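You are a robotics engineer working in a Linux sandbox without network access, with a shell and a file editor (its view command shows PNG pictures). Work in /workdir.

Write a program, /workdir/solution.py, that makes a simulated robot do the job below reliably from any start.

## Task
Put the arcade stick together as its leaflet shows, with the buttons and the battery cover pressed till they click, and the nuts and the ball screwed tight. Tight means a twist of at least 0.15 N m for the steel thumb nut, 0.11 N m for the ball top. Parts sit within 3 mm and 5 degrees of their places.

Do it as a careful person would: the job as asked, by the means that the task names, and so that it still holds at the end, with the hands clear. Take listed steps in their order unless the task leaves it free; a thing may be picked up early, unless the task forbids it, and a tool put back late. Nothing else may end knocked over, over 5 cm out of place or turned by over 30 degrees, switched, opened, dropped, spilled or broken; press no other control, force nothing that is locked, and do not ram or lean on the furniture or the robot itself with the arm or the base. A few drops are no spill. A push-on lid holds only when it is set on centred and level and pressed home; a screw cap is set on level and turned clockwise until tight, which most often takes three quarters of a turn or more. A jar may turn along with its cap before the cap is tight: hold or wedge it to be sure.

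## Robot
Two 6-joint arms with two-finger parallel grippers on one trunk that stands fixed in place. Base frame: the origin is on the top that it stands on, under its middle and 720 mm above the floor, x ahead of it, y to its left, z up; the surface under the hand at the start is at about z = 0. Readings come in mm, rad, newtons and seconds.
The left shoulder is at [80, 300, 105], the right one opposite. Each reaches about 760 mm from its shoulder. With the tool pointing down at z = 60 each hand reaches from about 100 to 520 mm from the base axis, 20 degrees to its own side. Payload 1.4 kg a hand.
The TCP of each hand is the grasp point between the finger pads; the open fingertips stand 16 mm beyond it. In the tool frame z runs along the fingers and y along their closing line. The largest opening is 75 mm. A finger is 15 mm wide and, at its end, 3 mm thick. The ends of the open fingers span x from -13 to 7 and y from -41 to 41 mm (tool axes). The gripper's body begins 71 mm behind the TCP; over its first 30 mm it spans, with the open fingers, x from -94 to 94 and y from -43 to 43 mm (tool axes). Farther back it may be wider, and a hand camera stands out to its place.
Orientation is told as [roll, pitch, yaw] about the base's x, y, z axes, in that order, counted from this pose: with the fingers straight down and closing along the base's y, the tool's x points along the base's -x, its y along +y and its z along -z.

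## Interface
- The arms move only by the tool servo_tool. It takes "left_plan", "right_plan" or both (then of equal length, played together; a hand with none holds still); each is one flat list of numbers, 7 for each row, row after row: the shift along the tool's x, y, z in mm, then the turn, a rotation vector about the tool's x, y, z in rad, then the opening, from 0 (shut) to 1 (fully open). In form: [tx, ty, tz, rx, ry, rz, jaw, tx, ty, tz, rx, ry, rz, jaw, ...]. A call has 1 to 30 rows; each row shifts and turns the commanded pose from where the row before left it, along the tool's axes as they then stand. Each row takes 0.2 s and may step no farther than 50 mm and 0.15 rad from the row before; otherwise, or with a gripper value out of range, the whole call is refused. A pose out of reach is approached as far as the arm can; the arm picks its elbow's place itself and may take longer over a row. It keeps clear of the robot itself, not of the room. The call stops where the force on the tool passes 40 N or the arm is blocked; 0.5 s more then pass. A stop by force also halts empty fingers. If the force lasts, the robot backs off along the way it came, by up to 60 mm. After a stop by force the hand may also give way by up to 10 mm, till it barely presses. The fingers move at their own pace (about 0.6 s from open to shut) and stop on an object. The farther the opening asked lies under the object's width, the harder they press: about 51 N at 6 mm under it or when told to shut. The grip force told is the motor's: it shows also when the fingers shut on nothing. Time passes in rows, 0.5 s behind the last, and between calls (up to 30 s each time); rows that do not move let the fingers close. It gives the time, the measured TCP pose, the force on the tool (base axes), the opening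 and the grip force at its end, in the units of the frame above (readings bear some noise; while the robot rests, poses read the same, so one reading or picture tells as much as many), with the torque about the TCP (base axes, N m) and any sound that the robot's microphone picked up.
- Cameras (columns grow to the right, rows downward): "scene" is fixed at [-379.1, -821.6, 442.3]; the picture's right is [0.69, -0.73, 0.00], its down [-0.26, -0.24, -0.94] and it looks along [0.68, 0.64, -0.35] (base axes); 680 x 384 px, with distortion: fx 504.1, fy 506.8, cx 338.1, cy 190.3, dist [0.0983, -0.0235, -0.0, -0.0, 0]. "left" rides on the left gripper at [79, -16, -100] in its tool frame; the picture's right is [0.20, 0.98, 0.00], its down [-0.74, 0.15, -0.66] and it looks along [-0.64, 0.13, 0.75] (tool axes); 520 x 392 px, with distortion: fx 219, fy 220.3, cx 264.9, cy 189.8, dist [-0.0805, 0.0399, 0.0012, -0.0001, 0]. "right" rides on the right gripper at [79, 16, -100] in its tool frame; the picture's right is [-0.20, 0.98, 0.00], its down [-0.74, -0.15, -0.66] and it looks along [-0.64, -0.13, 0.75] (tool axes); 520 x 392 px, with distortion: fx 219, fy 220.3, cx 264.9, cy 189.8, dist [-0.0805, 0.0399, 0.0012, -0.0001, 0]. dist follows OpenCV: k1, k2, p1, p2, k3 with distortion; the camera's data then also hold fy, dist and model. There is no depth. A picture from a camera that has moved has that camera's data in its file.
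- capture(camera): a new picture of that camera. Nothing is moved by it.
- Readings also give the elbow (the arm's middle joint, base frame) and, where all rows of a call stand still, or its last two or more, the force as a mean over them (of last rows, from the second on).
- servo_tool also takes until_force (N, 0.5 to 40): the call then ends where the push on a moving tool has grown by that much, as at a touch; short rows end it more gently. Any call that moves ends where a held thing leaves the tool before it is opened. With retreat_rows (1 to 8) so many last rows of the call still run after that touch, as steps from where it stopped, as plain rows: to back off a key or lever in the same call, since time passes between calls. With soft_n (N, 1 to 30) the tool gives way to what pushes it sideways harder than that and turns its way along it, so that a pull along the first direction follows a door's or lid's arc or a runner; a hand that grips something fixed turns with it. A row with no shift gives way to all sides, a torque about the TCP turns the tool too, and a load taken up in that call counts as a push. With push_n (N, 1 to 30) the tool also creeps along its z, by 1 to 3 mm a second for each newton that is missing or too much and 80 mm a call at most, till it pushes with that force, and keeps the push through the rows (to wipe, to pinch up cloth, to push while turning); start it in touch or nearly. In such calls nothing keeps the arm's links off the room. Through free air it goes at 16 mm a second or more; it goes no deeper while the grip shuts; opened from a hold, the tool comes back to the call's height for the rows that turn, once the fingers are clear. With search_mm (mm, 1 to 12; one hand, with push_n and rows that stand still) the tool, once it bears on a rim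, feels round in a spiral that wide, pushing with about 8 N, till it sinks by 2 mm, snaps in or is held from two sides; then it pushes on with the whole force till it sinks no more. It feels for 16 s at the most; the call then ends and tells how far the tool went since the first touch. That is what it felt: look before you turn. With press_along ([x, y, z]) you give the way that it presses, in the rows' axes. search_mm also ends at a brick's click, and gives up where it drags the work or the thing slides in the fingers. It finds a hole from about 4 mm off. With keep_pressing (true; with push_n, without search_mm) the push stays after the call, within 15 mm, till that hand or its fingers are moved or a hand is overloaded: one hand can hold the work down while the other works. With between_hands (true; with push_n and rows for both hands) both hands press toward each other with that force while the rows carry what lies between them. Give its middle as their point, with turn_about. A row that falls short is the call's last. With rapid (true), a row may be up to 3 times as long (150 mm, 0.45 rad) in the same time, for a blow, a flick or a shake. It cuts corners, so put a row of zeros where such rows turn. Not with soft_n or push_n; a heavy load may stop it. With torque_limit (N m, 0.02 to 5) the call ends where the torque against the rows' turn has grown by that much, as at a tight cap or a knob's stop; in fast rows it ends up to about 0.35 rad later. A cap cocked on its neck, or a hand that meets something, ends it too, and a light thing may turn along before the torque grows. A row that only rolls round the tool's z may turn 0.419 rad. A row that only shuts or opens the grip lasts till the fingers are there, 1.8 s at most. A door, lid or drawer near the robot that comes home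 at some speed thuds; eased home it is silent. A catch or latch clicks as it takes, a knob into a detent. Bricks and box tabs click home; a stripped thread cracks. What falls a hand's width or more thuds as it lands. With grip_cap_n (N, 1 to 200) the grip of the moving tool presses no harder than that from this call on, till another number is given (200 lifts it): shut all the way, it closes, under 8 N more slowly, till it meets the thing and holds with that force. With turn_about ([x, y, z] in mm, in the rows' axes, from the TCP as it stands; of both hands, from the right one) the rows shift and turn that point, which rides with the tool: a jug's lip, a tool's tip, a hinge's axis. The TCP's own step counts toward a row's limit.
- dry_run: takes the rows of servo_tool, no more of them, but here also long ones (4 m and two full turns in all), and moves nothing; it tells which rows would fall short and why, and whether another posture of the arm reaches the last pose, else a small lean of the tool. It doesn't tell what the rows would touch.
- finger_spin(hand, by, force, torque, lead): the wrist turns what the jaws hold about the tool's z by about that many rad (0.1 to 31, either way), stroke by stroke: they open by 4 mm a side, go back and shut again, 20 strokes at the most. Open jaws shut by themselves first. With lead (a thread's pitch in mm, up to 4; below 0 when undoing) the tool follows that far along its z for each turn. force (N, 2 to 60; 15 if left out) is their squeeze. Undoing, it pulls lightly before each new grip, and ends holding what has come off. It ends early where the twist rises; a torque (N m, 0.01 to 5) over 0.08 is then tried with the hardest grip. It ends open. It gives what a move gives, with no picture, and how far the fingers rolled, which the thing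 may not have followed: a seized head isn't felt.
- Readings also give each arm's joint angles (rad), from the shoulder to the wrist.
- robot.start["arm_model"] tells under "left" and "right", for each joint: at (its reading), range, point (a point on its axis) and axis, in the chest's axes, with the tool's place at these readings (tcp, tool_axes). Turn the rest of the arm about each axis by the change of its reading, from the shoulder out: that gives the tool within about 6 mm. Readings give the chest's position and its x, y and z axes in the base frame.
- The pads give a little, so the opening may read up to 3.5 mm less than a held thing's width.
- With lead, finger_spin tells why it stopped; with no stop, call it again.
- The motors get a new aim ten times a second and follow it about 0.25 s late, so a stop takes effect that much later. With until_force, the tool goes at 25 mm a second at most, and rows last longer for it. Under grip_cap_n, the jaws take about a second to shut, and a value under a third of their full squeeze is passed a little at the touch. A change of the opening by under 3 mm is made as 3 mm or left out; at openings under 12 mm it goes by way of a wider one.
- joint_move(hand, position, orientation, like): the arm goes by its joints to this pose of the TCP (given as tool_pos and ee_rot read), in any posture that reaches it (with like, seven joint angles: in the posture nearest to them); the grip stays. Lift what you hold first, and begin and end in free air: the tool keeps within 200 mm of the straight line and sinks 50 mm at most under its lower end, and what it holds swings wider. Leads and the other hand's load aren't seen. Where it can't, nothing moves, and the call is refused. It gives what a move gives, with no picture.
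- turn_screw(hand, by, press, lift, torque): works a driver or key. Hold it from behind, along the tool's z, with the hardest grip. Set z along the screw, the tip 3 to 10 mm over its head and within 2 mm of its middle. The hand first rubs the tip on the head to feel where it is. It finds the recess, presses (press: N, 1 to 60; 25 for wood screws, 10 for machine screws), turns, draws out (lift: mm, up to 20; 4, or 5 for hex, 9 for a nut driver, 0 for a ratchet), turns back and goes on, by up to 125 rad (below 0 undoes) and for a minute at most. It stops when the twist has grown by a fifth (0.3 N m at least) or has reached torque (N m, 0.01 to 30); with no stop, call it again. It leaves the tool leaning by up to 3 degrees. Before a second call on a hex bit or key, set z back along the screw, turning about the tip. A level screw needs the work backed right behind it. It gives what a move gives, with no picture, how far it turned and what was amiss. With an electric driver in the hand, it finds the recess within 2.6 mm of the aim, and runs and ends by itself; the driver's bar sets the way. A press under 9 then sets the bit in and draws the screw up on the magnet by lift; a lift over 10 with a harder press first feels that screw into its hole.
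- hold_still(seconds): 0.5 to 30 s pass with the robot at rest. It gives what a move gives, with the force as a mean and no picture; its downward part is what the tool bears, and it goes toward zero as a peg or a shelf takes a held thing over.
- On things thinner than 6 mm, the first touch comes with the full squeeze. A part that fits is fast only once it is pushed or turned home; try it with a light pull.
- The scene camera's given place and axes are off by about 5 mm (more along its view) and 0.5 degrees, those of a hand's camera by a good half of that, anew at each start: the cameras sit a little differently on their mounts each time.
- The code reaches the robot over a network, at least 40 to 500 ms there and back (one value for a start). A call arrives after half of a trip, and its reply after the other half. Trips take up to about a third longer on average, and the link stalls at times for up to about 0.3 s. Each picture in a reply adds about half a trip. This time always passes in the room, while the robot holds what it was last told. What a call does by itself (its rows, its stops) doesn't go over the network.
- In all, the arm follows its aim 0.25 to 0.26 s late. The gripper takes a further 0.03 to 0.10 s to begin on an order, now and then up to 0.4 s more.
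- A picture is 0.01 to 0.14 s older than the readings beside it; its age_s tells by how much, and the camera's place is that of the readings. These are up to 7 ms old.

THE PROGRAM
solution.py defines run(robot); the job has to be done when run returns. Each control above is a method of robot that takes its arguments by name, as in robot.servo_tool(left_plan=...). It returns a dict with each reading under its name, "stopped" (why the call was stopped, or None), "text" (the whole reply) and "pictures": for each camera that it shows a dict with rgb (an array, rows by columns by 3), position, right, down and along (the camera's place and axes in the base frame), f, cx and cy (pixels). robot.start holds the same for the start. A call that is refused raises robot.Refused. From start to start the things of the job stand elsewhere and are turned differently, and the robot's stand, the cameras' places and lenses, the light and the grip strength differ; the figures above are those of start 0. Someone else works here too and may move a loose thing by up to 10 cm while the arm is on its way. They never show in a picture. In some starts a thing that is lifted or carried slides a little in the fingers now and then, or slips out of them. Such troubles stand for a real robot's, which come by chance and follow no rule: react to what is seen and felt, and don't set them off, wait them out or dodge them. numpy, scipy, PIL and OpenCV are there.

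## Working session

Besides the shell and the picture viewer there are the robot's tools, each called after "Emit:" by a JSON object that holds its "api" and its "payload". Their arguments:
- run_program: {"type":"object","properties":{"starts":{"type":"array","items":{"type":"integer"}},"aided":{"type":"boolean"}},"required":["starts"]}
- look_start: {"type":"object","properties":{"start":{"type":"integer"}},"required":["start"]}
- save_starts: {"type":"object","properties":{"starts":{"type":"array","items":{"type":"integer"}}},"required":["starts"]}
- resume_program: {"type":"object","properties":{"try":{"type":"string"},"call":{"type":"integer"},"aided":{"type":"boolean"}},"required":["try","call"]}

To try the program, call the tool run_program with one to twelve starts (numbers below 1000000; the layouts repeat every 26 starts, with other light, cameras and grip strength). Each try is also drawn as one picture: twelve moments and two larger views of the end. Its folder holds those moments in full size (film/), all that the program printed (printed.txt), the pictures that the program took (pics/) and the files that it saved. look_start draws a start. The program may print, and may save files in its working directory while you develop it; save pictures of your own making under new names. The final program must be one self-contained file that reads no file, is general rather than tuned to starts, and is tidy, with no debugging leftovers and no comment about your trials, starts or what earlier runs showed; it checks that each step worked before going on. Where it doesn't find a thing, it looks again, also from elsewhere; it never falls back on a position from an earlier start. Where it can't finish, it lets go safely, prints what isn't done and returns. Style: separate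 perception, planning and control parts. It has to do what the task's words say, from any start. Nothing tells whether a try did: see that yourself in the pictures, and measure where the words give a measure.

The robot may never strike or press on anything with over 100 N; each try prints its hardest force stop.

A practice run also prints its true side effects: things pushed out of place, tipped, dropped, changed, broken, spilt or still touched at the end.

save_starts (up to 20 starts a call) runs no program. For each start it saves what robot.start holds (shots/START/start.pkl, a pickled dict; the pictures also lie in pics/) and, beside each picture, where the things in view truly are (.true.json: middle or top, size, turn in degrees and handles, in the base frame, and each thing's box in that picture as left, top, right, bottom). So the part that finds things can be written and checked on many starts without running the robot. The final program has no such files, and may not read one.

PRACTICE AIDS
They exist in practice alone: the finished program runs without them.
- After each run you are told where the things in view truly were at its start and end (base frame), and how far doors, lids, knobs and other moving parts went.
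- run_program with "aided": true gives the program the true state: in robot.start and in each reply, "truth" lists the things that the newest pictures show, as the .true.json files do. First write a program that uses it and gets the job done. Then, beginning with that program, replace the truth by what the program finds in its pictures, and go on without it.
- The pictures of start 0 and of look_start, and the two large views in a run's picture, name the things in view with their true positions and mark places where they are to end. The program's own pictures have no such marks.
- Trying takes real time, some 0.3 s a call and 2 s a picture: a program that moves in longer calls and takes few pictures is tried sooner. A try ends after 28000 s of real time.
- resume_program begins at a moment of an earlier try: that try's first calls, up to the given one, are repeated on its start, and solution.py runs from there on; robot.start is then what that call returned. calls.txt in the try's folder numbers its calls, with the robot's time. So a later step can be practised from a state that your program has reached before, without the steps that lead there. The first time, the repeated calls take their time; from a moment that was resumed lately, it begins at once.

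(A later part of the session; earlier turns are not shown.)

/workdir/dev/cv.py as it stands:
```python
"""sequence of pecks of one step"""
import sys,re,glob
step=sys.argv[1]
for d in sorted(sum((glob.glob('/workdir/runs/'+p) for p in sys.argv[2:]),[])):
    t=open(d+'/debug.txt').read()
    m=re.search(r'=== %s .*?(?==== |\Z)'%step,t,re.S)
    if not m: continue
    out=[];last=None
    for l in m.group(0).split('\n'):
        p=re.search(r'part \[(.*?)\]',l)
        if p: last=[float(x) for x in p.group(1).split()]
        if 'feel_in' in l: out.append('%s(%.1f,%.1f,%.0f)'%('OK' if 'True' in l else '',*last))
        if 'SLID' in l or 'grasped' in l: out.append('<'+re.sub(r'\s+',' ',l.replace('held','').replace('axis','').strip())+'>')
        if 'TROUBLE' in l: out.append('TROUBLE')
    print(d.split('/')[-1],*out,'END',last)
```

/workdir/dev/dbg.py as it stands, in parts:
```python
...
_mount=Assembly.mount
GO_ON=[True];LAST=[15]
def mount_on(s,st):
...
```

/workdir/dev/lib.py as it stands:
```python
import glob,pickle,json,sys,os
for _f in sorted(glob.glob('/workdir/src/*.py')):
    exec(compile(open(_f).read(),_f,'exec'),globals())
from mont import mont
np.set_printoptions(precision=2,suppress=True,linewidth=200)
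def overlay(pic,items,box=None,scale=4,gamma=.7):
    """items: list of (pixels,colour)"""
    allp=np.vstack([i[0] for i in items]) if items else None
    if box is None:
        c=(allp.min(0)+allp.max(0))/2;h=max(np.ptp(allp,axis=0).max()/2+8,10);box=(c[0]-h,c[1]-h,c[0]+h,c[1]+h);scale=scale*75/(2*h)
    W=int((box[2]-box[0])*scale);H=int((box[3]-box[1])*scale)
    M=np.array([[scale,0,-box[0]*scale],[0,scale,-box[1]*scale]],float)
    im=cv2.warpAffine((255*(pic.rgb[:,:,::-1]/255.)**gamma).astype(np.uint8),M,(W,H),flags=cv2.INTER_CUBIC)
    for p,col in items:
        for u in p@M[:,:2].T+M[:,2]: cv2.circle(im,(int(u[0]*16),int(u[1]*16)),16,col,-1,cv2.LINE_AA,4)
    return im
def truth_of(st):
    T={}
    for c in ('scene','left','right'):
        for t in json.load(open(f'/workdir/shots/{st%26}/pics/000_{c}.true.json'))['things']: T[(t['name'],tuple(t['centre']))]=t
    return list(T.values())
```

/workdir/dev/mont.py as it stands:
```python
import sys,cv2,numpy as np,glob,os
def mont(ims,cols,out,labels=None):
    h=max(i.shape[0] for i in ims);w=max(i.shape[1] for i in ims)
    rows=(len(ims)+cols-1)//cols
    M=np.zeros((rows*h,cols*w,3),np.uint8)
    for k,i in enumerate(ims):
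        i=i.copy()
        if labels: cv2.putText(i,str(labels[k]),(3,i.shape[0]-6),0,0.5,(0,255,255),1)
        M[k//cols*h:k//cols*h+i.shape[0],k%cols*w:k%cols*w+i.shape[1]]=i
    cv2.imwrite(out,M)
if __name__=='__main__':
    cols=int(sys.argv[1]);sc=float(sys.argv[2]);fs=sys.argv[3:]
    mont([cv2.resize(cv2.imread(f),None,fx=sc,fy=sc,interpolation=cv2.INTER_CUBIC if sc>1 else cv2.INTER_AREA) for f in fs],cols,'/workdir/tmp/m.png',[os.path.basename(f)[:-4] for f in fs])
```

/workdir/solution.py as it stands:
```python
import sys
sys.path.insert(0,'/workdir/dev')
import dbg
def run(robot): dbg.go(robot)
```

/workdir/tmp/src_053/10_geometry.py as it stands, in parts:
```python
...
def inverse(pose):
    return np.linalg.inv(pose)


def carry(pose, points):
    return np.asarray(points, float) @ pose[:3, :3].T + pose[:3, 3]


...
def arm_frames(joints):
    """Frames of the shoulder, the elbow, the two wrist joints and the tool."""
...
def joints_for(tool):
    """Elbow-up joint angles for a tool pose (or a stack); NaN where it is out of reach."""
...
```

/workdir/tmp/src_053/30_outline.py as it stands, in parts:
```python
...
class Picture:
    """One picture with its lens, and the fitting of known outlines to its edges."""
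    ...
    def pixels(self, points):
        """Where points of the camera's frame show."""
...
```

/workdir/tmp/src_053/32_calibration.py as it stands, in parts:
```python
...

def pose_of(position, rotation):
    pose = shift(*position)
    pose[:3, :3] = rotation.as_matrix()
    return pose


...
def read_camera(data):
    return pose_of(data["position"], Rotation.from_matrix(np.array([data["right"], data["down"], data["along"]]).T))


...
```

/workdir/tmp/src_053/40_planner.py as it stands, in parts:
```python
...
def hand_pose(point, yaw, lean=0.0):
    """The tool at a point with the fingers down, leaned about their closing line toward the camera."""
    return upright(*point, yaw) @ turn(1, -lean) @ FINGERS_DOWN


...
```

```bash
cd /workdir; cp tmp/solution_038.py solution.py; sed -i 's/^GO_ON=\[True\]/GO_ON=[False]/' dev/dbg.py; sed -n 1,125p runs/053_start312/debug.txt | grep -v "shot #" | cut -c1-175
```

```text
    #1 t3 n11 tcp [ 280.8 -348.1  178.2] y-0 F [ 1.5 -1.4  0.8] Mz 0.04 w 75.1 g 0.0  
    #3 t8 n13 tcp [ 209.4 -379.8  156. ] y-90 F [ 1.8 -0.7  1. ] Mz 0.01 w 0.0 g 39.2  
    #6 t12 n4 tcp [ 351.1 -380.   155.1] y-70 F [-2.2  0.3 -1.5] Mz -0.04 w 0.0 g 39.0  
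    #10 t17 n8 tcp [ 364.2 -425.6  155.2] y-12 F [-2.4  0.9 -2.4] Mz 0.0 w 0.0 g 39.2  
    #13 t21 n3 tcp [ 258.8 -415.3  156.8] y-5 F [ 2.1 -0.5  1.9] Mz -0.03 w 0.0 g 39.7  
    #16 t24 n5 tcp [ 256.6 -263.5  153.6] y10 F [2.9 0.4 1.4] Mz 0.06 w 0.0 g 39.2  
    #19 t28 n4 tcp [ 379.8 -234.4  155.6] y12 F [-4.2 -1.5 -2.1] Mz 0.0 w 0.0 g 39.5  
    #23 t33 n5 tcp [323.6 -76.  154.5] y20 F [ 0.6 -1.1  0.2] Mz 0.04 w 0.0 g 39.2  
    #27 t39 n9 tcp [286.7 -77.2 152. ] y85 F [ 0.4 -0.8 -0.3] Mz 0.01 w 0.0 g 39.4  
    #30 t44 n9 tcp [186.5 -96.1 155.8] y23 F [1.8 2.  1.4] Mz 0.04 w 0.0 g 39.3  
    #33 t48 n10 tcp [ 187.3 -115.2  154.5] y96 F [-0.8  0.6  0.8] Mz -0.03 w 0.0 g 39.4  
  case None places 0
  case None places 0
  case None places 0
  case None places 0
  case [ 0.    0.   -0.01 -0.    0.    0.  ] places 1
  case [ 0.02 -0.05 -0.08  0.03 -0.01  0.  ] places 1
  case [-0.2  -0.   -0.12 -0.03 -0.05 -0.1 ] places 1
  case [ 0.01 -0.09  0.07 -0.02  0.   -0.04] places 1
  case [-0.   -0.06 -0.08 -0.01  0.02 -0.  ] places 1
  case [-0.03 -0.09 -0.06  0.   -0.01 -0.07] places 1
  case [-0.03 -0.16  0.25 -0.01  0.07 -0.03] places 1
  case [ 0.01  0.38 -0.08  0.02  0.01 -0.11] places 1
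  case [ 0.48 -0.27 -0.01 -0.03  0.    0.23] places 1
  case [ 0.12  0.12 -0.   -0.01 -0.01 -0.04] places 1
    #36 t57 n19 tcp [ 217.8 -117.3  150.6] y-40 F [ 0.6  0.4 -0.5] Mz 0.0 w 75.1 g 0.1  
  case [-0.18 -0.4   0.1   0.01 -0.05 -0.07] places 1
    #39 t62 n9 tcp [ 188.7 -247.4  165. ] y19 F [1.2 0.7 0.6] Mz -0.05 w 75.1 g 0.1  
  case [ 0.51  0.41  0.06  0.01  0.01 -0.18] places 1
    #42 t66 n7 tcp [ 226.6 -314.7  158.3] y70 F [ 0.7 -0.1 -0.9] Mz 0.01 w 0.0 g 35.5  
  case [-0.01 -0.01  0.1  -0.    0.01 -0.02] places 1
    #45 t70 n5 tcp [ 286.  -216.3  121.2] y100 F [-1.5 -2.2 -3.1] Mz -0.02 w 40.1 g 0.1  
  case [ 0.08  0.1   0.1  -0.03 -0.03  0.06] places 1
    #49 t78 n14 tcp [ 248.5 -207.4  125.3] y0 F [-0.9 -0.5 -0.8] Mz -0.02 w 0.0 g 39.2  
  case [-0.12 -0.27  0.02  0.01  0.03  0.02] places 1
    #52 t81 n4 tcp [ 207.7 -216.1  130.1] y-0 F [ 2.  -0.2  1.3] Mz 0.0 w 75.1 g 0.0  
  case [ 0.09 -0.45 -0.14  0.03 -0.02  0.06] places 1
    #55 t85 n4 tcp [ 216.7 -197.9  108.8] y20 F [-0.7  1.  -0.3] Mz -0.05 w 0.0 g 37.1  
  case [-0.03 -0.11 -0.2   0.    0.04  0.04] places 1
    #58 t91 n13 tcp [ 288.6 -216.6  119.3] y-70 F [-2.  -0.3 -0.8] Mz 0.01 w 75.1 g 0.1  
  case [-0.14 -0.05 -0.07  0.02 -0.03 -0.05] places 1
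  stock 16 / 16 NEW joystick unit [ 407. -235.] 0.96; NEW white button [ 471. -508.] 1.00; NEW blue button [ 294. -463.] 1.00; NEW dust washer [245.  -7.] 1.00; NEW purple but
=== 0 battery pack t 92.5
CHECKPOINT ck_0 call 60
    #61 t113 n1 tcp [ 290.3 -218.1  120.1] y-70 F [-0.8  1.  -0.5] Mz -0.01 w 42.2 g 0.0  
  may_pass True #62 r 209 42.0
  grasp at [ 116. -498.] roll -51 lean -0 clear 49 strain 0.0 r 206 foot 49 skew 0 off [-0.  0.] 
    #63 t117 n12 tcp [ 115.9 -500.   148.6] y-125 F [0.8 0.8 0. ] Mz -0.01 w 42.2 g 0.0  
  stock 16 / 16 battery pack d [0.4 1. ];
  may_pass True #66 r 208 42.0
  grasp at [ 117. -497.] roll -52 lean -0 clear 50 strain 0.0 r 205 foot 48 skew 0 off [0. 0.] 
    #67 t122 n6 tcp [ 117.7 -497.1   55.4] y-125 F [-1.1 -0.3  1.3] Mz 0.0 w 42.2 g 0.0  
  stock 16 / 16 battery pack d [1.3 0.5];
    #70 t125 n1 tcp [ 117.8 -496.    48.6] y-125 F [-0.3 -0.8  1.4] Mz -0.02 w 42.2 g 0.1  
  settled 0.6 0.3
    #72 t128 n2 tcp [ 118.2 -496.7   39.1] y-125 F [ 0.1 -1.3  1.2] Mz 0.01 w 42.2 g 0.0  
  settled 0.4 0.3
    #74 t131 n1 tcp [ 118.4 -495.8   37.6] y-125 F [-1.1 -0.9  2.7] Mz -0.03 w 29.6 g 40.7 {'grip_cap_n': 40.0} 
  grasped [-1.23 -0.66 37.61] axis [ 0.1 -0. ] 0.92
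    #77 t134 n3 tcp [ 118.6 -496.4   51.9] y-125 F [ 0.6 -0.8 -2.3] Mz 0.0 w 29.6 g 40.7  
    #79 t137 n34 tcp [ 119.2 -496.2  135.9] y-125 F [-1.   0.6 -1.2] Mz 0.01 w 0.0 g 4.4  ['stopped in row 4 (right hand): the held thing left the tool; the commanded pose is 
  TROUBLE the battery pack slipped out of the fingers
  TRUTH scene [('arcade stick case', [242.0, -205.0, 32.0], [0.0, 65.0], -84.0, 0), ('battery pack', [143.0, -514.0, 15.0], [0.0, 30.0], -131.0, 90), ('battery cover', [224.0,
  TRUTH right [('arcade stick case', [242.0, -205.0, 32.0], [0.0, 65.0], -84.0, 0), ('battery pack', [143.0, -514.0, 15.0], [0.0, 30.0], -131.0, 90), ('battery cover', [224.0,
    #82 t140 n1 tcp [ 118.4 -497.3  146.3] y-125 F [ 0.   1.1 -1.4] Mz -0.03 w 0.0 g 4.3  
CHECKPOINT ck_r1 call 83
    #84 t144 n9 tcp [ 210.6 -379.9  156.2] y-90 F [-0.5  0.7 -0.2] Mz 0.03 w 0.0 g 4.1  
    #87 t150 n16 tcp [ 257.9 -415.   155.2] y-5 F [-0.6 -0.1 -1.1] Mz 0.0 w 0.0 g 4.4  
    #90 t155 n11 tcp [ 347.3 -378.   155.8] y-70 F [-3.5  1.2 -2.8] Mz 0.01 w 0.0 g 4.4  
    #93 t160 n10 tcp [ 364.7 -423.3  157.1] y-12 F [-1.3  0.5 -0.7] Mz 0.02 w 0.0 g 4.2  
    #96 t164 n8 tcp [ 257.7 -267.1  156.8] y10 F [-0.2 -0.2  0.2] Mz 0.01 w 0.0 g 4.7  
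    #99 t168 n6 tcp [ 376.5 -234.1  156.7] y12 F [-2.2 -0.9 -0.7] Mz 0.01 w 0.0 g 4.3  
    #102 t172 n7 tcp [323.2 -79.2 157. ] y20 F [-0.1  0.9 -0.3] Mz 0.0 w 0.0 g 4.6  
    #106 t179 n11 tcp [286.1 -72.4 152.4] y85 F [1.6 2.  0.2] Mz 0.02 w 0.0 g 4.6  
    #109 t183 n10 tcp [188.5 -97.  153.8] y23 F [-0.3 -0.5 -0.8] Mz 0.01 w 0.0 g 4.4  
    #112 t189 n12 tcp [ 187.2 -113.7  155.1] y95 F [ 0.2 -0.1  0.2] Mz -0.02 w 0.0 g 4.3  
  case [ 0.07  0.09  0.04  0.    0.01 -0.06] places 1
  case [-0.34  0.1   0.11  0.    0.03  0.05] places 1
  case [-0.21  0.26 -0.28  0.06 -0.02 -0.02] places 1
  case None places 1
  case [ 0.08 -0.06  0.06 -0.    0.01  0.05] places 1
  case [-0.22  0.35 -0.04 -0.   -0.01  0.03] places 1
  case [-0.64  0.01 -0.25  0.01  0.04 -0.07] places 1
  case [-0.51  0.31  0.01 -0.03 -0.02  0.09] places 1
  case [-0.05 -0.19 -0.16 -0.02  0.04  0.03] places 1
  case [ 0.38 -0.29 -0.32 -0.05  0.03 -0.12] places 1
  FALL traces [[135, -524, 0]] 1
    #116 t207 n37 tcp [ 167.  -523.3  147.5] y-176 F [ 0.1 -1.1 -0.1] Mz 0.0 w 0.0 g 5.2  
    #119 t212 n12 tcp [ 142.6 -495.1  146.6] y-107 F [ 0.3  0.4 -0.3] Mz 0.01 w 0.0 g 4.5  
    #122 t218 n12 tcp [ 111.2 -504.5  146.7] y-37 F [ 0.2 -0.4  0.8] Mz -0.03 w 0.0 g 4.1  
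    #125 t223 n12 tcp [ 109.4 -540.9  148. ] y33 F [-0.2 -0.9  0.4] Mz 0.03 w 0.0 g 4.2  
```

```bash
cd /workdir; sed -n 126,2000p runs/053_start312/debug.txt | grep -v "shot #\|  case \|^    #\|may_pass\|settled\|TRUTH right\|stock" | sed "s/('arcade stick case[^)]*), //; s/, ('battery cover.*//" | cut -c1-150 | head -60
```

```text
  FALL near [ 135. -524.    0.] views 4 -> [ 138.9 -516.2   14.6] tilt 90 s 0.91 #127
  FALL seen [ 138.9 -516.2   14.6] tilt 90 s 0.91
  FALL waist lean 30 rel 60 roll 29 open 68
  FALL put [318.8  11.3  21.5] tilt 20 s 1.00
  TRUTH scene [('battery pack', [326.0, 8.0, 17.0], [0.0, 33.0], 47.0, 0)
  FALL near [319.  11.   0.] views 4 -> [316.8  36.9  31. ] tilt 149 s 0.21 #169
  FALL seen None
CHECKPOINT ck_r2 call 169
  FALL traces [[228, -56, 0], [366, -26, 0], [288, 34, 0], [414, -20, 0], [276, -17, 0], [474, -221, 0], [288, -269, 46], [144, -443, 0]] 20
  FALL near [228. -56.   0.] views 4 -> [257.  -67.5  30. ] tilt 121 s 0.18 #211
  FALL seen None
  FALL near [366. -26.   0.] views 4 -> [393.  -33.4  32.2] tilt 134 s 0.26 #224
  FALL seen None
  FALL near [288.  34.   0.] views 4 -> [294.8  56.2  36.3] tilt 122 s 0.21 #236
  FALL seen None
  FALL near [414. -20.   0.] views 4 -> [442.2 -21.3  31.4] tilt 131 s 0.19 #249
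  FALL seen None
  FALL near [276. -17.   0.] views 4 -> [261.1  -4.3  30.3] tilt 134 s 0.23 #261
  FALL seen None
  FALL near [ 474. -221.    0.] views 4 -> [ 495.8 -243.6   26.9] tilt 134 s 0.33 #274
  FALL seen None
  TROUBLE the battery pack is not in sight
  TROUBLE no battery pack stands on the table
  TRUTH scene [('battery pack', [190.0, -116.0, 143.0], [121.0, 165.0], 6.0, 32)]
CHECKPOINT ck_r3 call 313
  FALL traces [[231, -56, 0], [288, -266, 46], [159, -35, 0], [150, -443, 0], [288, 31, 0], [417, -107, 0], [234, -125, 46], [474, -221, 0]] 19
  FALL near [231. -56.   0.] views 4 -> [247.  -59.1  30.5] tilt 124 s 0.27 #356
  FALL seen None
  FALL near [ 288. -266.   46.] views 4 -> [ 293.7 -271.4   73.4] tilt 88 s 0.23 #369
  FALL seen None
  FALL near [159. -35.   0.] views 4 -> [166.3 -17.2  31.3] tilt 120 s 0.22 #381
  FALL seen None
  FALL near [ 150. -443.    0.] views 4 -> [ 156.2 -463.1   32.6] tilt 121 s 0.21 #395
  FALL seen None
  FALL near [288.  31.   0.] views 4 -> [290.2  44.7  30.3] tilt 116 s 0.26 #408
  FALL seen None
  FALL near [ 417. -107.    0.] views 4 -> [ 443.  -119.7   25. ] tilt 149 s 0.25 #421
  FALL seen None
  TROUBLE the battery pack is not in sight
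  TROUBLE no battery pack stands on the table
  TRUTH scene [('battery pack', [189.0, -115.0, 135.0], [113.0, 156.0], 6.0, 28)]
CHECKPOINT ck_r4 call 457
  FALL traces [[228, -56, 0], [159, -38, 0], [288, -284, 46], [153, -437, 0], [276, -23, 0], [285, 19, 0], [417, -104, 0], [450, -266, 0]] 18
  FALL near [228. -56.   0.] views 4 -> [254.3 -64.   21.6] tilt 122 s 0.27 #499
  FALL seen None
  FALL near [159. -38.   0.] views 4 -> [153.  -26.4  31.2] tilt 118 s 0.24 #511
  FALL seen None
  FALL near [ 288. -284.   46.] views 4 -> [ 302.9 -283.7   61.3] tilt 176 s 0.29 #525
  FALL seen None
  FALL near [ 153. -437.    0.] views 4 -> [ 156.3 -457.4   32.7] tilt 119 s 0.24 #538
  FALL seen None
  FALL near [276. -23.   0.] views 4 -> [273.5 -15.4  34.9] tilt 135 s 0.29 #550
  FALL seen None
  FALL near [285.  19.   0.] views 4 -> [293.2  33.   33.4] tilt 119 s 0.24 #562
  FALL seen None
  TROUBLE the battery pack is not in sight
  TROUBLE the battery pack could not be set in
  GAVEUP the battery pack could not be set in
=== 1 battery cover t 1691.9
CHECKPOINT ck_1 call 564
```

```bash
cd /workdir; awk '/FALL waist/{on=1} on{print} /CHECKPOINT ck_r2/{exit}' runs/053_start312/debug.txt | grep -v "shot #\|TRUTH" | cut -c1-150; echo; grep -v "shot #\|  case \|^    #\|may_pass\|settled\|TRUTH right" runs/053_start241/debug.txt | sed "s/('arcade stick case[^)]*), //; s/, ('battery cover.*//" | cut -c1-150 | sed -n 3,36p; python dev/cv.py 1 '053_*' | grep -v start312 | cut -c1-420
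```

```text
  FALL waist lean 30 rel 60 roll 29 open 68
    #130 t261 n15 tcp [ 143.2 -520.8   67. ] y-40 F [-1.5  0.7  0.1] Mz 0.01 w 68.3 g 0.0  
    #132 t264 n4 tcp [ 141.4 -519.1   51.1] y-40 F [0.3 0.8 0.7] Mz -0.01 w 68.3 g 0.1  
  settled 1.8 0.8
    #134 t267 n6 tcp [ 146.5 -528.8   26.8] y-40 F [0.3 0.2 2.2] Mz 0.0 w 68.3 g 0.1  ['the right forearm leant on something, up to 7 N']
    #137 t272 n5 tcp [ 146.2 -527.3   25.4] y-41 F [ 0.5 -0.1  3.6] Mz -0.01 w 68.3 g 0.0  ['the right forearm leant on something, up to 13 N']
    #139 t275 n4 tcp [ 145.9 -526.9   24.8] y-41 F [-1.6  0.8  4.1] Mz -0.01 w 68.3 g 0.0  ['the right forearm leant on something, up to 16 N']
    #141 t278 n4 tcp [ 145.3 -526.    23.8] y-41 F [-0.1  1.2  4.7] Mz 0.02 w 68.3 g 0.2  ['the right forearm leant on something, up to 20 N']
  settled 7.2 3.2
    #143 t281 n1 tcp [ 145.3 -525.6   23.7] y-41 F [-1.   1.1  6.8] Mz 0.01 w 53.7 g 38.8 {'grip_cap_n': 40.0} ['the right forearm leant on something,
    #144 t282 n3 tcp [ 144.1 -523.5   30.4] y-40 F [-0.8  2.   0.8] Mz 0.04 w 53.7 g 38.8  ['the right forearm leant on something, up to 19 N']
    #147 t293 n34 tcp [324.3   4.   36. ] y130 F [ 3.3 -1.4 12.9] Mz -0.06 w 53.7 g 37.9  
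    #150 t298 n6 tcp [324.9  10.5  34.6] y132 F [-0.9 -2.3 13. ] Mz 0.02 w 53.7 g 38.1  
    #151 t299 n1 tcp [324.1  10.3  34.9] y133 F [-0.2 -1.8  9.5] Mz -0.04 w 53.7 g 38.8  
    #152 t301 n1 tcp [321.7   2.9  15.5] y132 F [-0.2 -0.3  1.3] Mz 0.0 w 67.7 g 0.7  
    #153 t302 n3 tcp [318.9  -0.4  16.4] y132 F [-2.5 -0.9  0.4] Mz -0.04 w 67.7 g 0.3  
  FALL put [318.8  11.3  21.5] tilt 20 s 1.00
    #158 t313 n32 tcp [303.2  33.7 126.6] y-54 F [-1.4 -1.6 -2.8] Mz 0.01 w 54.1 g 36.0  
    #161 t318 n12 tcp [290.    3.1 142.4] y16 F [-0.1 -0.2 -0.4] Mz -0.01 w 54.1 g 35.5  
    #164 t323 n12 tcp [315.1 -17.9 140.9] y85 F [-1.5 -2.4 -1.4] Mz 0.01 w 54.1 g 35.4  
    #167 t328 n12 tcp [343.3   1.4 141.6] y156 F [ 1.1  2.1 -1.1] Mz -0.01 w 54.1 g 36.3  
  FALL near [319.  11.   0.] views 4 -> [316.8  36.9  31. ] tilt 149 s 0.21 #169
  FALL seen None
CHECKPOINT ck_r2 call 169

CHECKPOINT ck_0 call 59
  grasp at [ 175. -511.] roll -3 lean -0 clear 28 strain 0.0 r 240 foot 63 skew 0 off [-0.  0.] 
  stock 16 / 16 battery pack d [0.6 0.1];
  grasp at [ 176. -511.] roll -4 lean -0 clear 28 strain 0.0 r 240 foot 63 skew 0 off [ 0. -0.] 
  stock 16 / 16 battery pack d [0.7 0.4];
  grasped [ 0.41 -0.84 38.11] axis [-0.3 -0. ] 0.97
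  TROUBLE the battery pack slipped out of the fingers
  TRUTH scene [('battery pack', [117.0, -496.0, 17.0], [0.0, 33.0], -163.0, 179)
CHECKPOINT ck_r1 call 82
  FALL traces [] 0
  TROUBLE the battery pack is not in sight
  stock 15 / 16
  stock 15 / 16
  stock 15 / 16
  stock 15 / 16
  stock 15 / 16
  stock 15 / 16
  stock 15 / 16
  stock 15 / 16
  stock 15 / 16
  stock 16 / 16 NEW battery pack [  94. -500.] 0.69;
  grasp at [  94. -500.] roll -83 lean -0 clear 64 strain 0.0 r 203 foot 49 skew 0 off [-0. -0.] 
  stock 16 / 16 battery pack d [ 2.1 -0.2];
  grasp at [  96. -501.] roll -85 lean -0 clear 65 strain 0.0 r 204 foot 49 skew 0 off [0. 0.] 
  stock 16 / 16 battery pack d [-0.7 -0.2];
  grasped [-0.09  0.02 37.79] axis [ 0.1 -0.1] 0.69
  held same
  held same
  feel_in False
  held same
  feel_in False
  held same
  feel_in False
  held same
053_start204 <grasped [-0.32 -0.02 16.04] [-0. -0.2] 0.97> OK(-0.7,-0.3,2) END [-1.4, -1.3, -2.8]
053_start220 <grasped [-0.96 0.08 15.83] [ 0.3 -0. ] 0.98> OK(0.7,0.4,1) END [-0.4, -0.8, -1.6]
053_start231 <grasped [-0.61 -0.08 15.35] [ 0.1 -0.3] 0.80> OK(-0.4,-0.3,2) END [-1.5, -1.2, -1.8]
053_start241 <grasped [-0.58 -0.02 15.49] [ 0.2 -0.1] 0.97> OK(-0.6,-0.5,1) END [-1.6, -1.9, -3.2]
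053_start250 <grasped [ 1.09 0.21 14.94] [-0. -0.] 0.91> (-0.9,3.1,9) <SLID [ 2.08 0.3 13.53] [-3. -0.] 0.73> (-0.9,-0.1,11) OK(2.4,-0.6,3) END [1.5, -1.0, -0.8]
053_start255 <grasped [ 2.07 0.1 16.15] [-8.2 -0.1] 0.94> (-1.6,-1.1,8) (-0.3,-1.0,8) (0.6,1.8,8) (-0.8,0.1,8) (-0.3,1.2,8) (-1.5,0.0,8) (-1.9,1.3,8) (0.3,-1.6,8) (2.1,1.8,8) (-2.1,-1.8,8) (-1.4,1.5,8) (1.1,-1.2,8) (-1.9,0.9,8) (2.9,-1.5,8) TROUBLE (0.7,1.3,8) (-0.2,1.1,8) (1.4,1.0,8) (-1.9,-2.1,8) (0.3,1.3,8) OK(0.5,-0.7,2) END [-0.6, -1.4, -1.5]
053_start272 <grasped [-0.35 0.09 15.89] [ 0.1 -0. ] 0.92> <SLID [ 0.95 0.44 13.94] [-2.7 -0.4] 0.75> (0.4,0.6,10) (0.3,0.8,10) (0.7,-0.0,9) (-1.3,0.2,9) (-0.0,1.4,10) OK(1.4,-0.4,3) END [0.2, -1.4, -0.1]
053_start273 <grasped [-0.9 0.02 15.83] [0.2 0.2] 1.00> OK(1.0,0.5,2) END [0.5, -0.5, -2.0]
053_start306 <grasped [-0.64 0.08 15.82] [ 0.1 -0.2] 0.93> OK(0.5,0.6,1) END [-0.5, -0.3, -1.2]
053_start309 <grasped [ 0.27 -0.17 16.5 ] [-0.4 -0. ] 0.87> <SLID [ 2.34 0.12 14.29] [-1.6 -0.2] 0.72> (0.8,1.2,10) (0.4,1.7,10) (-1.0,2.3,10) (-1.2,0.7,10) (0.1,0.8,10) (-2.6,0.4,10) (-0.3,-0.1,10) (-0.4,1.4,10) (2.7,3.0,10) (0.2,-0.9,10) (1.6,3.7,10) (0.2,-0.8,9) (-3.3,1.8,9) (2.9,-1.3,9) TROUBLE (-1.5,1.0,10) (-0.1,0.1,10) (0.7,-0.7,9) (-0.4,-0.6,9) (-1.7,1.3,10) (-0.6,-2.1,9) (-0.6,2.2,10) (1.3,-1.2,9) OK(1.9,-1.
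053_start311 <grasped [ 0.25 -0. 15.56] [ 0.5 -0.2] 0.90> OK(-0.8,-0.1,1) END [-0.7, -1.0, -3.1]
```

```bash
cd /workdir/dev; grep -c "leant" ../runs/05[23]_*/debug.txt ../runs/037_*/debug.txt | grep -v ":0"; python - <<'E'
from lib import *
for lean in (30,-30):
    T=hand_pose((146,-528,27),-40*DEG,lean*DEG);q=joints_for(T);print(lean,(q/DEG).round(),[f[:3,3].round() for f in arm_frames(q)])
E
ls ../runs/053_start312/film | head -3; python - <<'E'
import cv2,glob
im=cv2.imread('/workdir/runs/053_start312/pics/000_scene.png');cv2.imwrite('/workdir/tmp/o.png',cv2.resize(im,None,fx=1.7,fy=1.7))
E
```

```text
../runs/053_start312/debug.txt:6
30 [-75. -17. 144.  28.  73. -32.] [array([  65., -319.,  105.]), array([  45., -243.,  357.]), array([ 104., -469.,  260.]), array([ 112., -499.,  193.]), array([ 146., -528.,   27.])]
-30 [-60.  33.  97.  78. 100. -17.] [array([  70., -317.,  105.]), array([ 143., -441.,  326.]), array([ 257., -636.,  214.]), array([ 239., -606.,  149.]), array([ 146., -528.,   27.])]
00_0s.png
01_120s.png
02_695s.png
```

View /workdir/tmp/o.png

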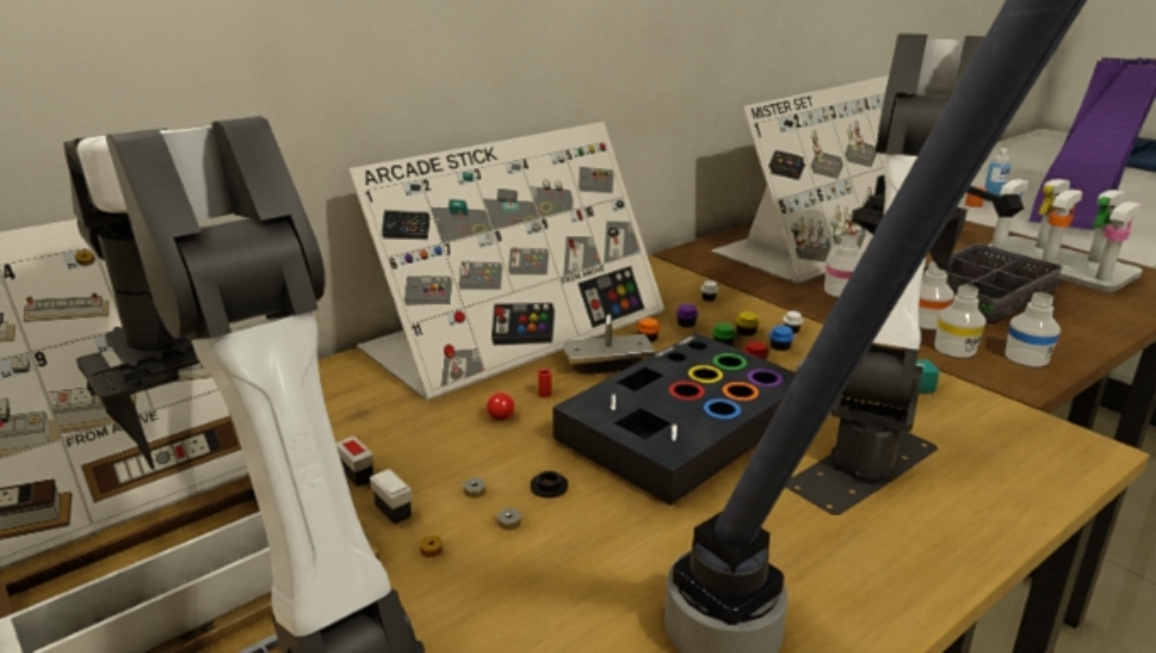

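```bash
cd /workdir/dev; cat > t58.py <<'E'
from lib import *
import re
F={}
for f in sorted(glob.glob('/workdir/runs/05*/pics/000_scene.png'))+glob.glob('/workdir/shots/2*/pics/000_scene.png'):
    d=json.load(open(f[:-4]+'.json'));F[f]=d
K=list(F);P=np.array([F[k]['position'] for k in K]);a=np.arctan2(P[:,1],P[:,0]-300);o=np.argsort(a%(2*np.pi));ims=[]
line=np.array(eval(sys.argv[1]),float)
for i in o[np.linspace(0,len(o)-1,6).astype(int)]:
    d=F[K[i]];im=cv2.imread(K[i]);d['rgb']=im[:,:,::-1];p=Picture(d,np.ones(3));B=inverse(read_camera(d))
    for q in np.linspace(line[0],line[1],13): u=p.pixels(carry(B,q));cv2.circle(im,tuple(int(x) for x in u),2,(0,0,255),-1)
    cv2.putText(im,K[i].split('/')[-3]+str(np.round(d['position'])),(4,16),0,.5,(0,255,255));ims.append(cv2.resize(im,(600,340)))
cv2.imwrite('/workdir/tmp/o.png',np.vstack([np.hstack(ims[k:k+2]) for k in (0,2,4)]))
E
python t58.py '[[0,0,0],[0,0,600]]'
```

```text
(no output)
```

View /workdir/tmp/o.png

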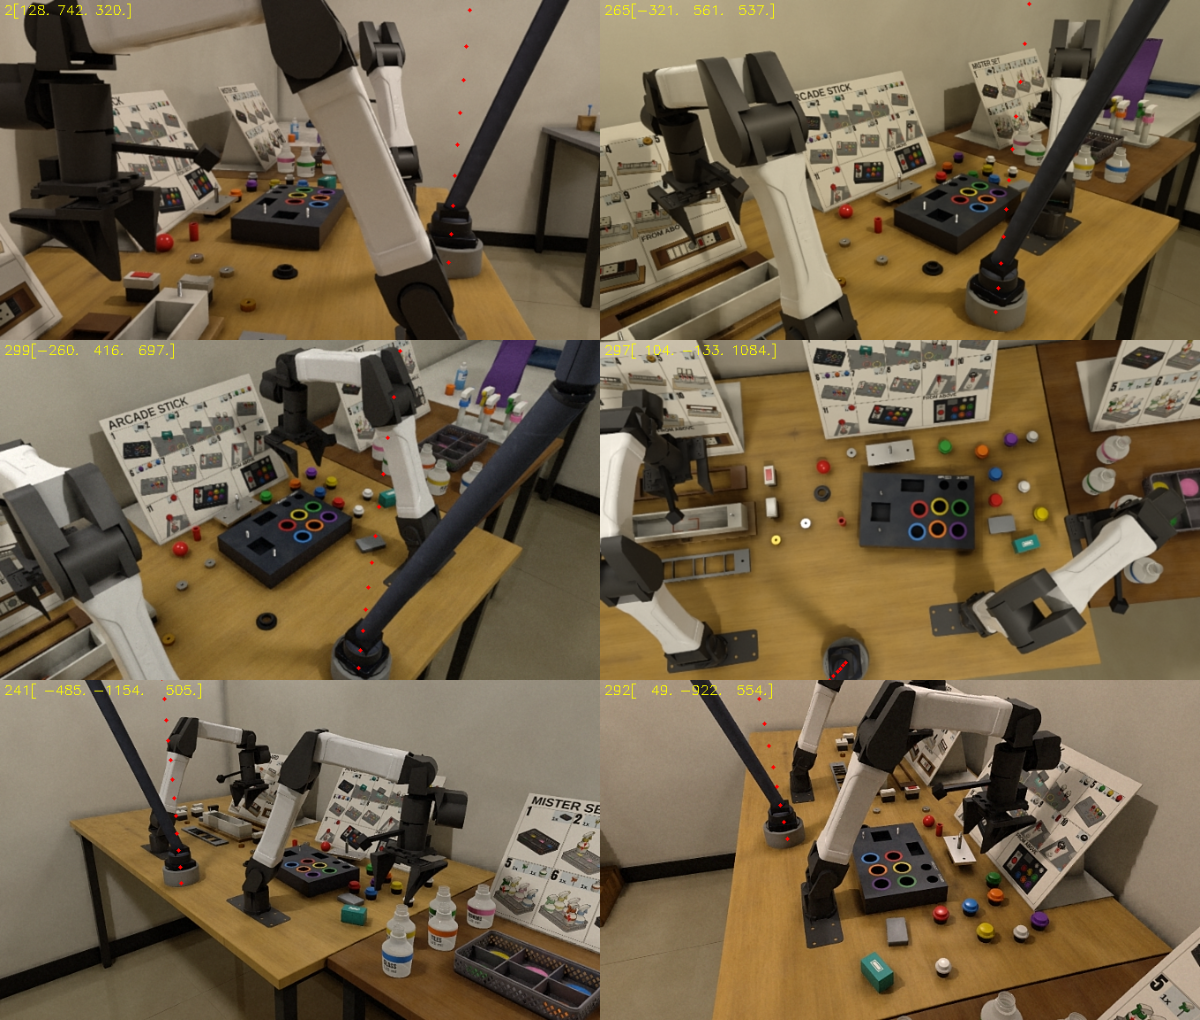

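```bash
cd /workdir && wc -l src/*.py && cat src/60_job.py
```

```text
   30 src/00_head.py
  198 src/10_geometry.py
  152 src/20_kit.py
  181 src/30_outline.py
  162 src/32_calibration.py
  165 src/34_finder.py
   61 src/35_fallen.py
  202 src/36_scene.py
  266 src/40_planner.py
  117 src/50_arm.py
  126 src/55_hand.py
  299 src/60_job.py
 1959 total


# ========================================================================= the job

# Where a part is tried, in turn, round the place at which its hole is seen.
PECKS = [shift(radius * np.cos(angle), radius * np.sin(angle))
         for radius, angles in ((0.0, (0, 0)), (1.2, (0, 180, 60, 240, 120, 300)), (2.4, (30, 210, 90, 270, 150, 330)))
         for angle in np.array(angles) * DEG]


class Assembly:
    """Works through the leaflet, and checks each step before the next."""

    def __init__(self, robot):
        start = robot.start
        self.calibration = Calibration(inverse(read_tool(start)) @ read_camera(start["pictures"]["right"]))
        self.scene = Scene(self.calibration)
        self.arm = Arm(robot, self.calibration)
        self.planner = Planner(self.scene, self.arm)
        self.hand = Hand(self.arm, self.planner)
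        self.todo = list(LEAFLET)

    def work(self):
        self.survey()
        while self.todo:
            self.mount(self.todo[0])
            self.todo.pop(0)

    # ------------------------------------------------------------------ looking

    def look_from(self, poses, opening=None):
        """A picture from the end of a way, or from as far as the arm gets along it."""
        with suppress(Trouble):
            self.hand.go(poses, opening=opening)
        return self.hand.shoot()

    def look_round(self):
        """Pictures from the poses of the sweep, the nearest first."""
        poses = self.planner.sweep()
        while poses:
            pose = poses.pop(np.argmin([apart(pose, self.arm.tool) for pose in poses]))
            yield self.look_from(self.planner.route(self.arm.tool, pose), 0)

    def take_stock(self, shots, whole_table=False):
        """Only where the pictures show the whole table will the best of the lesser fits do."""
        kinds, least = [step.kind for step in self.todo], Scene.FAIR_FIT if whole_table else Scene.SURE_FIT
        self.scene.take_stock(shots, kinds[1:] if self.hand.held else kinds, least)

    def survey(self):
        """Finds the case, calibrates the hand on it, and finds the parts and the clutter round them."""
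        self.hand.go([self.planner.raised(self.arm.tool, 180), self.planner.raised(hand_pose((280, -350, 0), 0), 180)])
        shots = [self.look_from([pose], 0) for pose in self.planner.sweep()]
        for shot in [shot for shot in shots if self.scene.see_case(shot) is None]:
            self.scene.see_case(shot)
        if not self.calibration.knows_case:
            raise Trouble("the case is not in sight")
        for pose, opening in self.planner.case_views():
            shots.append(self.look_from([pose], opening))
            self.scene.see_fingers(shots[-1])
            self.scene.see_case(shots[-1])
        self.take_stock(shots, whole_table=True)
        self.scene.map_clutter(shots)

    def locate(self, kind):
        """A loose part of this kind; if none is known, the table is searched till one shows."""
        shots, search = [], self.look_round()
        while not self.scene.known(kind):
            if len(shots) == len(SWEEP):
                raise Lost(f"no {kind.name} stands on the table")
            shots.append(next(search))
            self.scene.see_case(shots[-1])
            self.take_stock(shots, whole_table=len(shots) == len(SWEEP))
        return self.scene.known(kind)[0]

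    def look_closely(self, kind, place):
        """A part that lies any way up near a place, or None."""
        shots = [self.look_from(self.planner.route(self.arm.tool, pose), 0) for pose in self.planner.views_of(place)]
        return self.scene.see_fallen(kind, shots, place) if len(shots) > 1 else None

    def track_down(self, kind):
        """Searches the table and the case's top for a part that has fallen."""
        lost_at, shots = self.arm.tool, list(self.look_round())
        for shot in shots:
            self.scene.see_case(shot)
        for place in self.scene.traces(kind, shots, lost_at)[:6]:
            if thing := self.look_closely(kind, place):
                return thing
        raise Trouble(f"the {kind.name} is not in sight")

    def look_again(self, was):
        """A part that has been let go. Both ends of a nut look the same, so it is taken to have turned least."""
        thing = self.look_closely(was.kind, was.upright_on()) or self.track_down(was.kind)
        return thing.turned_over() if was.kind is NUT and thing.pose[:3, 2] @ was.pose[:3, 2] < 0 else thing

    def stays(self, thing):
        """Looks at a part again, and tells whether it is still where it was."""
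        was = thing.pose
        self.take_stock([self.hand.shoot()])
        return thing in self.scene.loose and apart(thing.pose, was) < 6

    def sight_slot(self, step, must_see=False):
        """A step's place on the case's top, and the held part, as they are seen from here."""
        shot, was = self.hand.shoot(), self.calibration.case()
        case = self.scene.see_case(shot)
        if case is None and must_see and all(self.scene.see_case(shot) is None for shot in self.look_round()):
            raise Trouble("the case is not in sight")
        if apart(self.calibration.case() @ shift(*step.place), was @ shift(*step.place)) > 6:
            raise Trouble("the case has moved")
        self.hand.held = self.scene.see_held(shot)
        case = self.calibration.case() if case is None else case
        slot = case @ shift(*step.place)
        joystick = next((thing for thing in self.scene.mounted if thing.kind is JOYSTICK), None)
        if joystick and step.place == WELL:
            slot = case @ shift(*self.scene.see_mounted(shot, case, joystick, 1.0).pose[:2, 3])
        return upright(*slot[:3, 3], yaw_of(slot))

    # ------------------------------------------------------------------ the steps

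    def mount(self, step):
        """Does one step of the leaflet."""
        for _ in range(3):
            seat = self.set_in(step)
            if self.finish(step, seat):
                self.hand.rise(step.kind.rise + 12)
                self.scene.mounted.append(Thing(step.kind, upright(*step.place, step.seat)))
                return
            self.take_off(step, seat)
        raise Trouble(f"the {step.kind.name} does not get tight")

    def set_in(self, step):
        """Fetches a part and inserts it; after a mishap it tries again, with a fresh grip every other time."""
        lost = False
        for attempt in range(6):
            try:
                if lost:
                    self.stand_up(self.track_down(step.kind))
                if self.hand.held and attempt % 2 == 0:
                    self.set_down()
                if not self.hand.held:
                    self.pick(step)
                return self.insert(step)
            except Trouble as trouble:
                print(f"Trying again: {trouble}.")
                lost = isinstance(trouble, Lost)
                self.hand.withdraw()
        raise Trouble(f"the {step.kind.name} could not be set in")

    def pick(self, step):
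        kind, hand = step.kind, self.hand
        for _ in range(8):
            thing = self.locate(kind)
            try:
                grasp = self.planner.grasp(thing, step)
            except Trouble:
                self.slide_out(thing)
                continue
            hand.travel(self.planner.raised(thing.pose @ grasp, TRAVEL_HEIGHT), opening=kind.opening(grasp))
            if not self.stays(thing):
                continue
            grasp = self.planner.grasp(thing, step)
            hand.travel(shift(z=kind.rise + 10) @ thing.pose @ grasp, opening=kind.opening(grasp))
            if self.stays(thing) and self.take(thing, grasp):
                if not kind.awkward(grasp) and self.planner.placing_cost(step, hand.held.pose) < np.inf:
                    return
                self.set_down()
        raise Trouble(f"the {kind.name} could not be picked up")

    def slide_out(self, thing):
        """Slides a part that the fingers cannot get round to where they can."""
        start, way = self.planner.drag(thing)
        self.hand.travel(shift(z=15) @ start, opening=0)
        if self.stays(thing):
            self.hand.go([shift(*share * way, -6) @ start for share in np.linspace(0, 1, 8)], pace=5.0, touching=True)
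            thing.pose = shift(*0.85 * way) @ thing.pose
            self.hand.rise(30)

    def take(self, thing, grasp):
        """Comes down on a part from just above it, grips and lifts it; tells whether that worked."""
        kind, hand = thing.kind, self.hand
        hand.settle(shift(z=kind.rise + 3) @ thing.pose @ grasp, 1.8, 2.5)
        for higher in (0.0, 1.3):
            goal = shift(z=higher) @ thing.pose @ grasp
            hand.settle(goal, 1.5, 0.9, 3)
            if hand.miss(goal)[1] < 3 and hand.shut(kind, grasp):
                hand.held = self.scene.see_grasped(hand.shoot(), thing)
                self.scene.loose.remove(thing)
                self.scene.bare.append(thing.pose[:2, 3])
                hand.rise(15)
                return True
            empty = self.arm.width < 4
            self.arm.grip(kind.opening(grasp))
            if empty:
                self.scene.dismiss(thing)
                break
        hand.rise(kind.rise + 10)
        return False

    def put_away(self):
        """Lets the held part go on a bare patch of the table; gives it as it lay when the fingers opened."""
        hand, held = self.hand, self.hand.held
        spot = self.planner.parking(held)
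        hand.travel(shift(z=10) @ spot)
        hand.glide(shift(z=-5) @ spot, 4.0, touching=True)
        thing = Thing(held.kind, self.arm.tool @ held.pose)
        hand.let_go(14.0)
        hand.rise(held.kind.rise + 12)
        return thing

    def set_down(self):
        thing = self.put_away()
        self.scene.loose.insert(0, Thing(thing.kind, thing.upright_on()))

    def stand_up(self, thing):
        """Turns a part that has fallen over in steps till it stands."""
        hand, kind = self.hand, thing.kind
        for _ in range(6):
            if thing.stands:
                self.scene.loose.insert(0, thing)
                return
            tool, opening = self.planner.waist_grasp(thing)
            hand.travel(shift(z=45) @ tool, opening=opening)
            hand.settle(shift(z=30) @ tool, 1.8, 2.5)
            hand.settle(tool, 1.5, 1.5, 3)
            hand.take_hold(thing)
            hand.rise(15)
            thing = self.look_again(self.put_away())
        raise Trouble(f"the {kind.name} could not be stood up")

    def insert(self, step):
        """Sets the held part in and presses it home; gives the pose of its seat in the world."""
        hand = self.hand
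        yaw = self.planner.placing(step, hand.held.pose)
        slot = self.calibration.case() @ shift(*step.place)

        def tool(height):
            return slot @ upright(0, 0, height, yaw) @ inverse(hand.held.pose)
        hand.travel(self.planner.raised(tool(step.entry + 20), max(TRAVEL_HEIGHT, tool(step.entry + 20)[2, 3])))
        slot = self.sight_slot(step, must_see=True)
        hand.travel(tool(step.entry + 10))
        for peck in PECKS:
            slot = self.sight_slot(step) @ peck
            hand.settle(tool(step.entry + 4), 0.8, 2.0)
            clicks = self.arm.clicks
            if hand.feel_in(tool(step.inside)) or step.turns and not hand.comes_off():
                break
            hand.glide(tool(step.entry + 10))
        else:
            raise Trouble(f"the {step.kind.name} does not go in")
        slot = shift(*(self.arm.tool @ hand.held.pose)[:2, 3] - slot[:2, 3]) @ slot
        if step.turns:
            return slot @ shift(z=step.seat)
        hand.glide(tool(step.seat), 6.0, touching=True)
        for force in (10, 16, 22, 28, 33) if step.clicks else (5, 10):
            hand.press(force)
            if self.arm.clicks > clicks if step.clicks else hand.miss(tool(step.seat))[1] < 2:
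                return slot @ shift(z=step.seat)
        raise Trouble(f"the {step.kind.name} does not go home")

    def finish(self, step, seat):
        """Lets go of a part that has been set in, and screws it tight if it has a thread; tells whether it holds."""
        if not step.turns:
            self.hand.let_go()
            return True
        self.hand.press(4)
        self.hand.let_go(8.0)
        turns = self.hand.turn_till_tight(step.kind, *self.planner.stroke(step.kind, seat), step.turns + 4)
        if turns < 0.6 * step.turns:
            raise Trouble(f"the {step.kind.name} jams on its thread")
        return turns < np.inf

    def take_off(self, step, seat):
        """Takes a part that spins freely back to the table. A nut does so when it is upside down."""
        self.hand.take_hold(Thing(step.kind, seat))
        if not self.hand.comes_off():
            self.hand.let_go()
            raise Trouble(f"the {step.kind.name} neither gets tight nor comes off")
        self.hand.rise(step.entry - step.seat)
        thing = self.put_away()
        self.stand_up(self.look_again(thing.turned_over() if step.kind is NUT else thing))

    def retire(self):
        """Sets down what the hand still holds, and takes the hand clear of the work."""
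        with suppress(Trouble):
            if self.hand.held:
                self.set_down()
        with suppress(Trouble):
            if not self.hand.held and self.arm.width > self.arm.opening + 2:
                self.hand.let_go()
            self.hand.travel(self.planner.raised(hand_pose((280, -380, 0), 0), 170))


def run(robot):
    assembly = Assembly(robot)
    try:
        assembly.work()
        print("The arcade stick is put together.")
    except (Trouble, robot.Refused) as trouble:
        print(f"Stopped: {trouble}. Not done: {', '.join(step.kind.name for step in assembly.todo)}.")
    assembly.retire()
```

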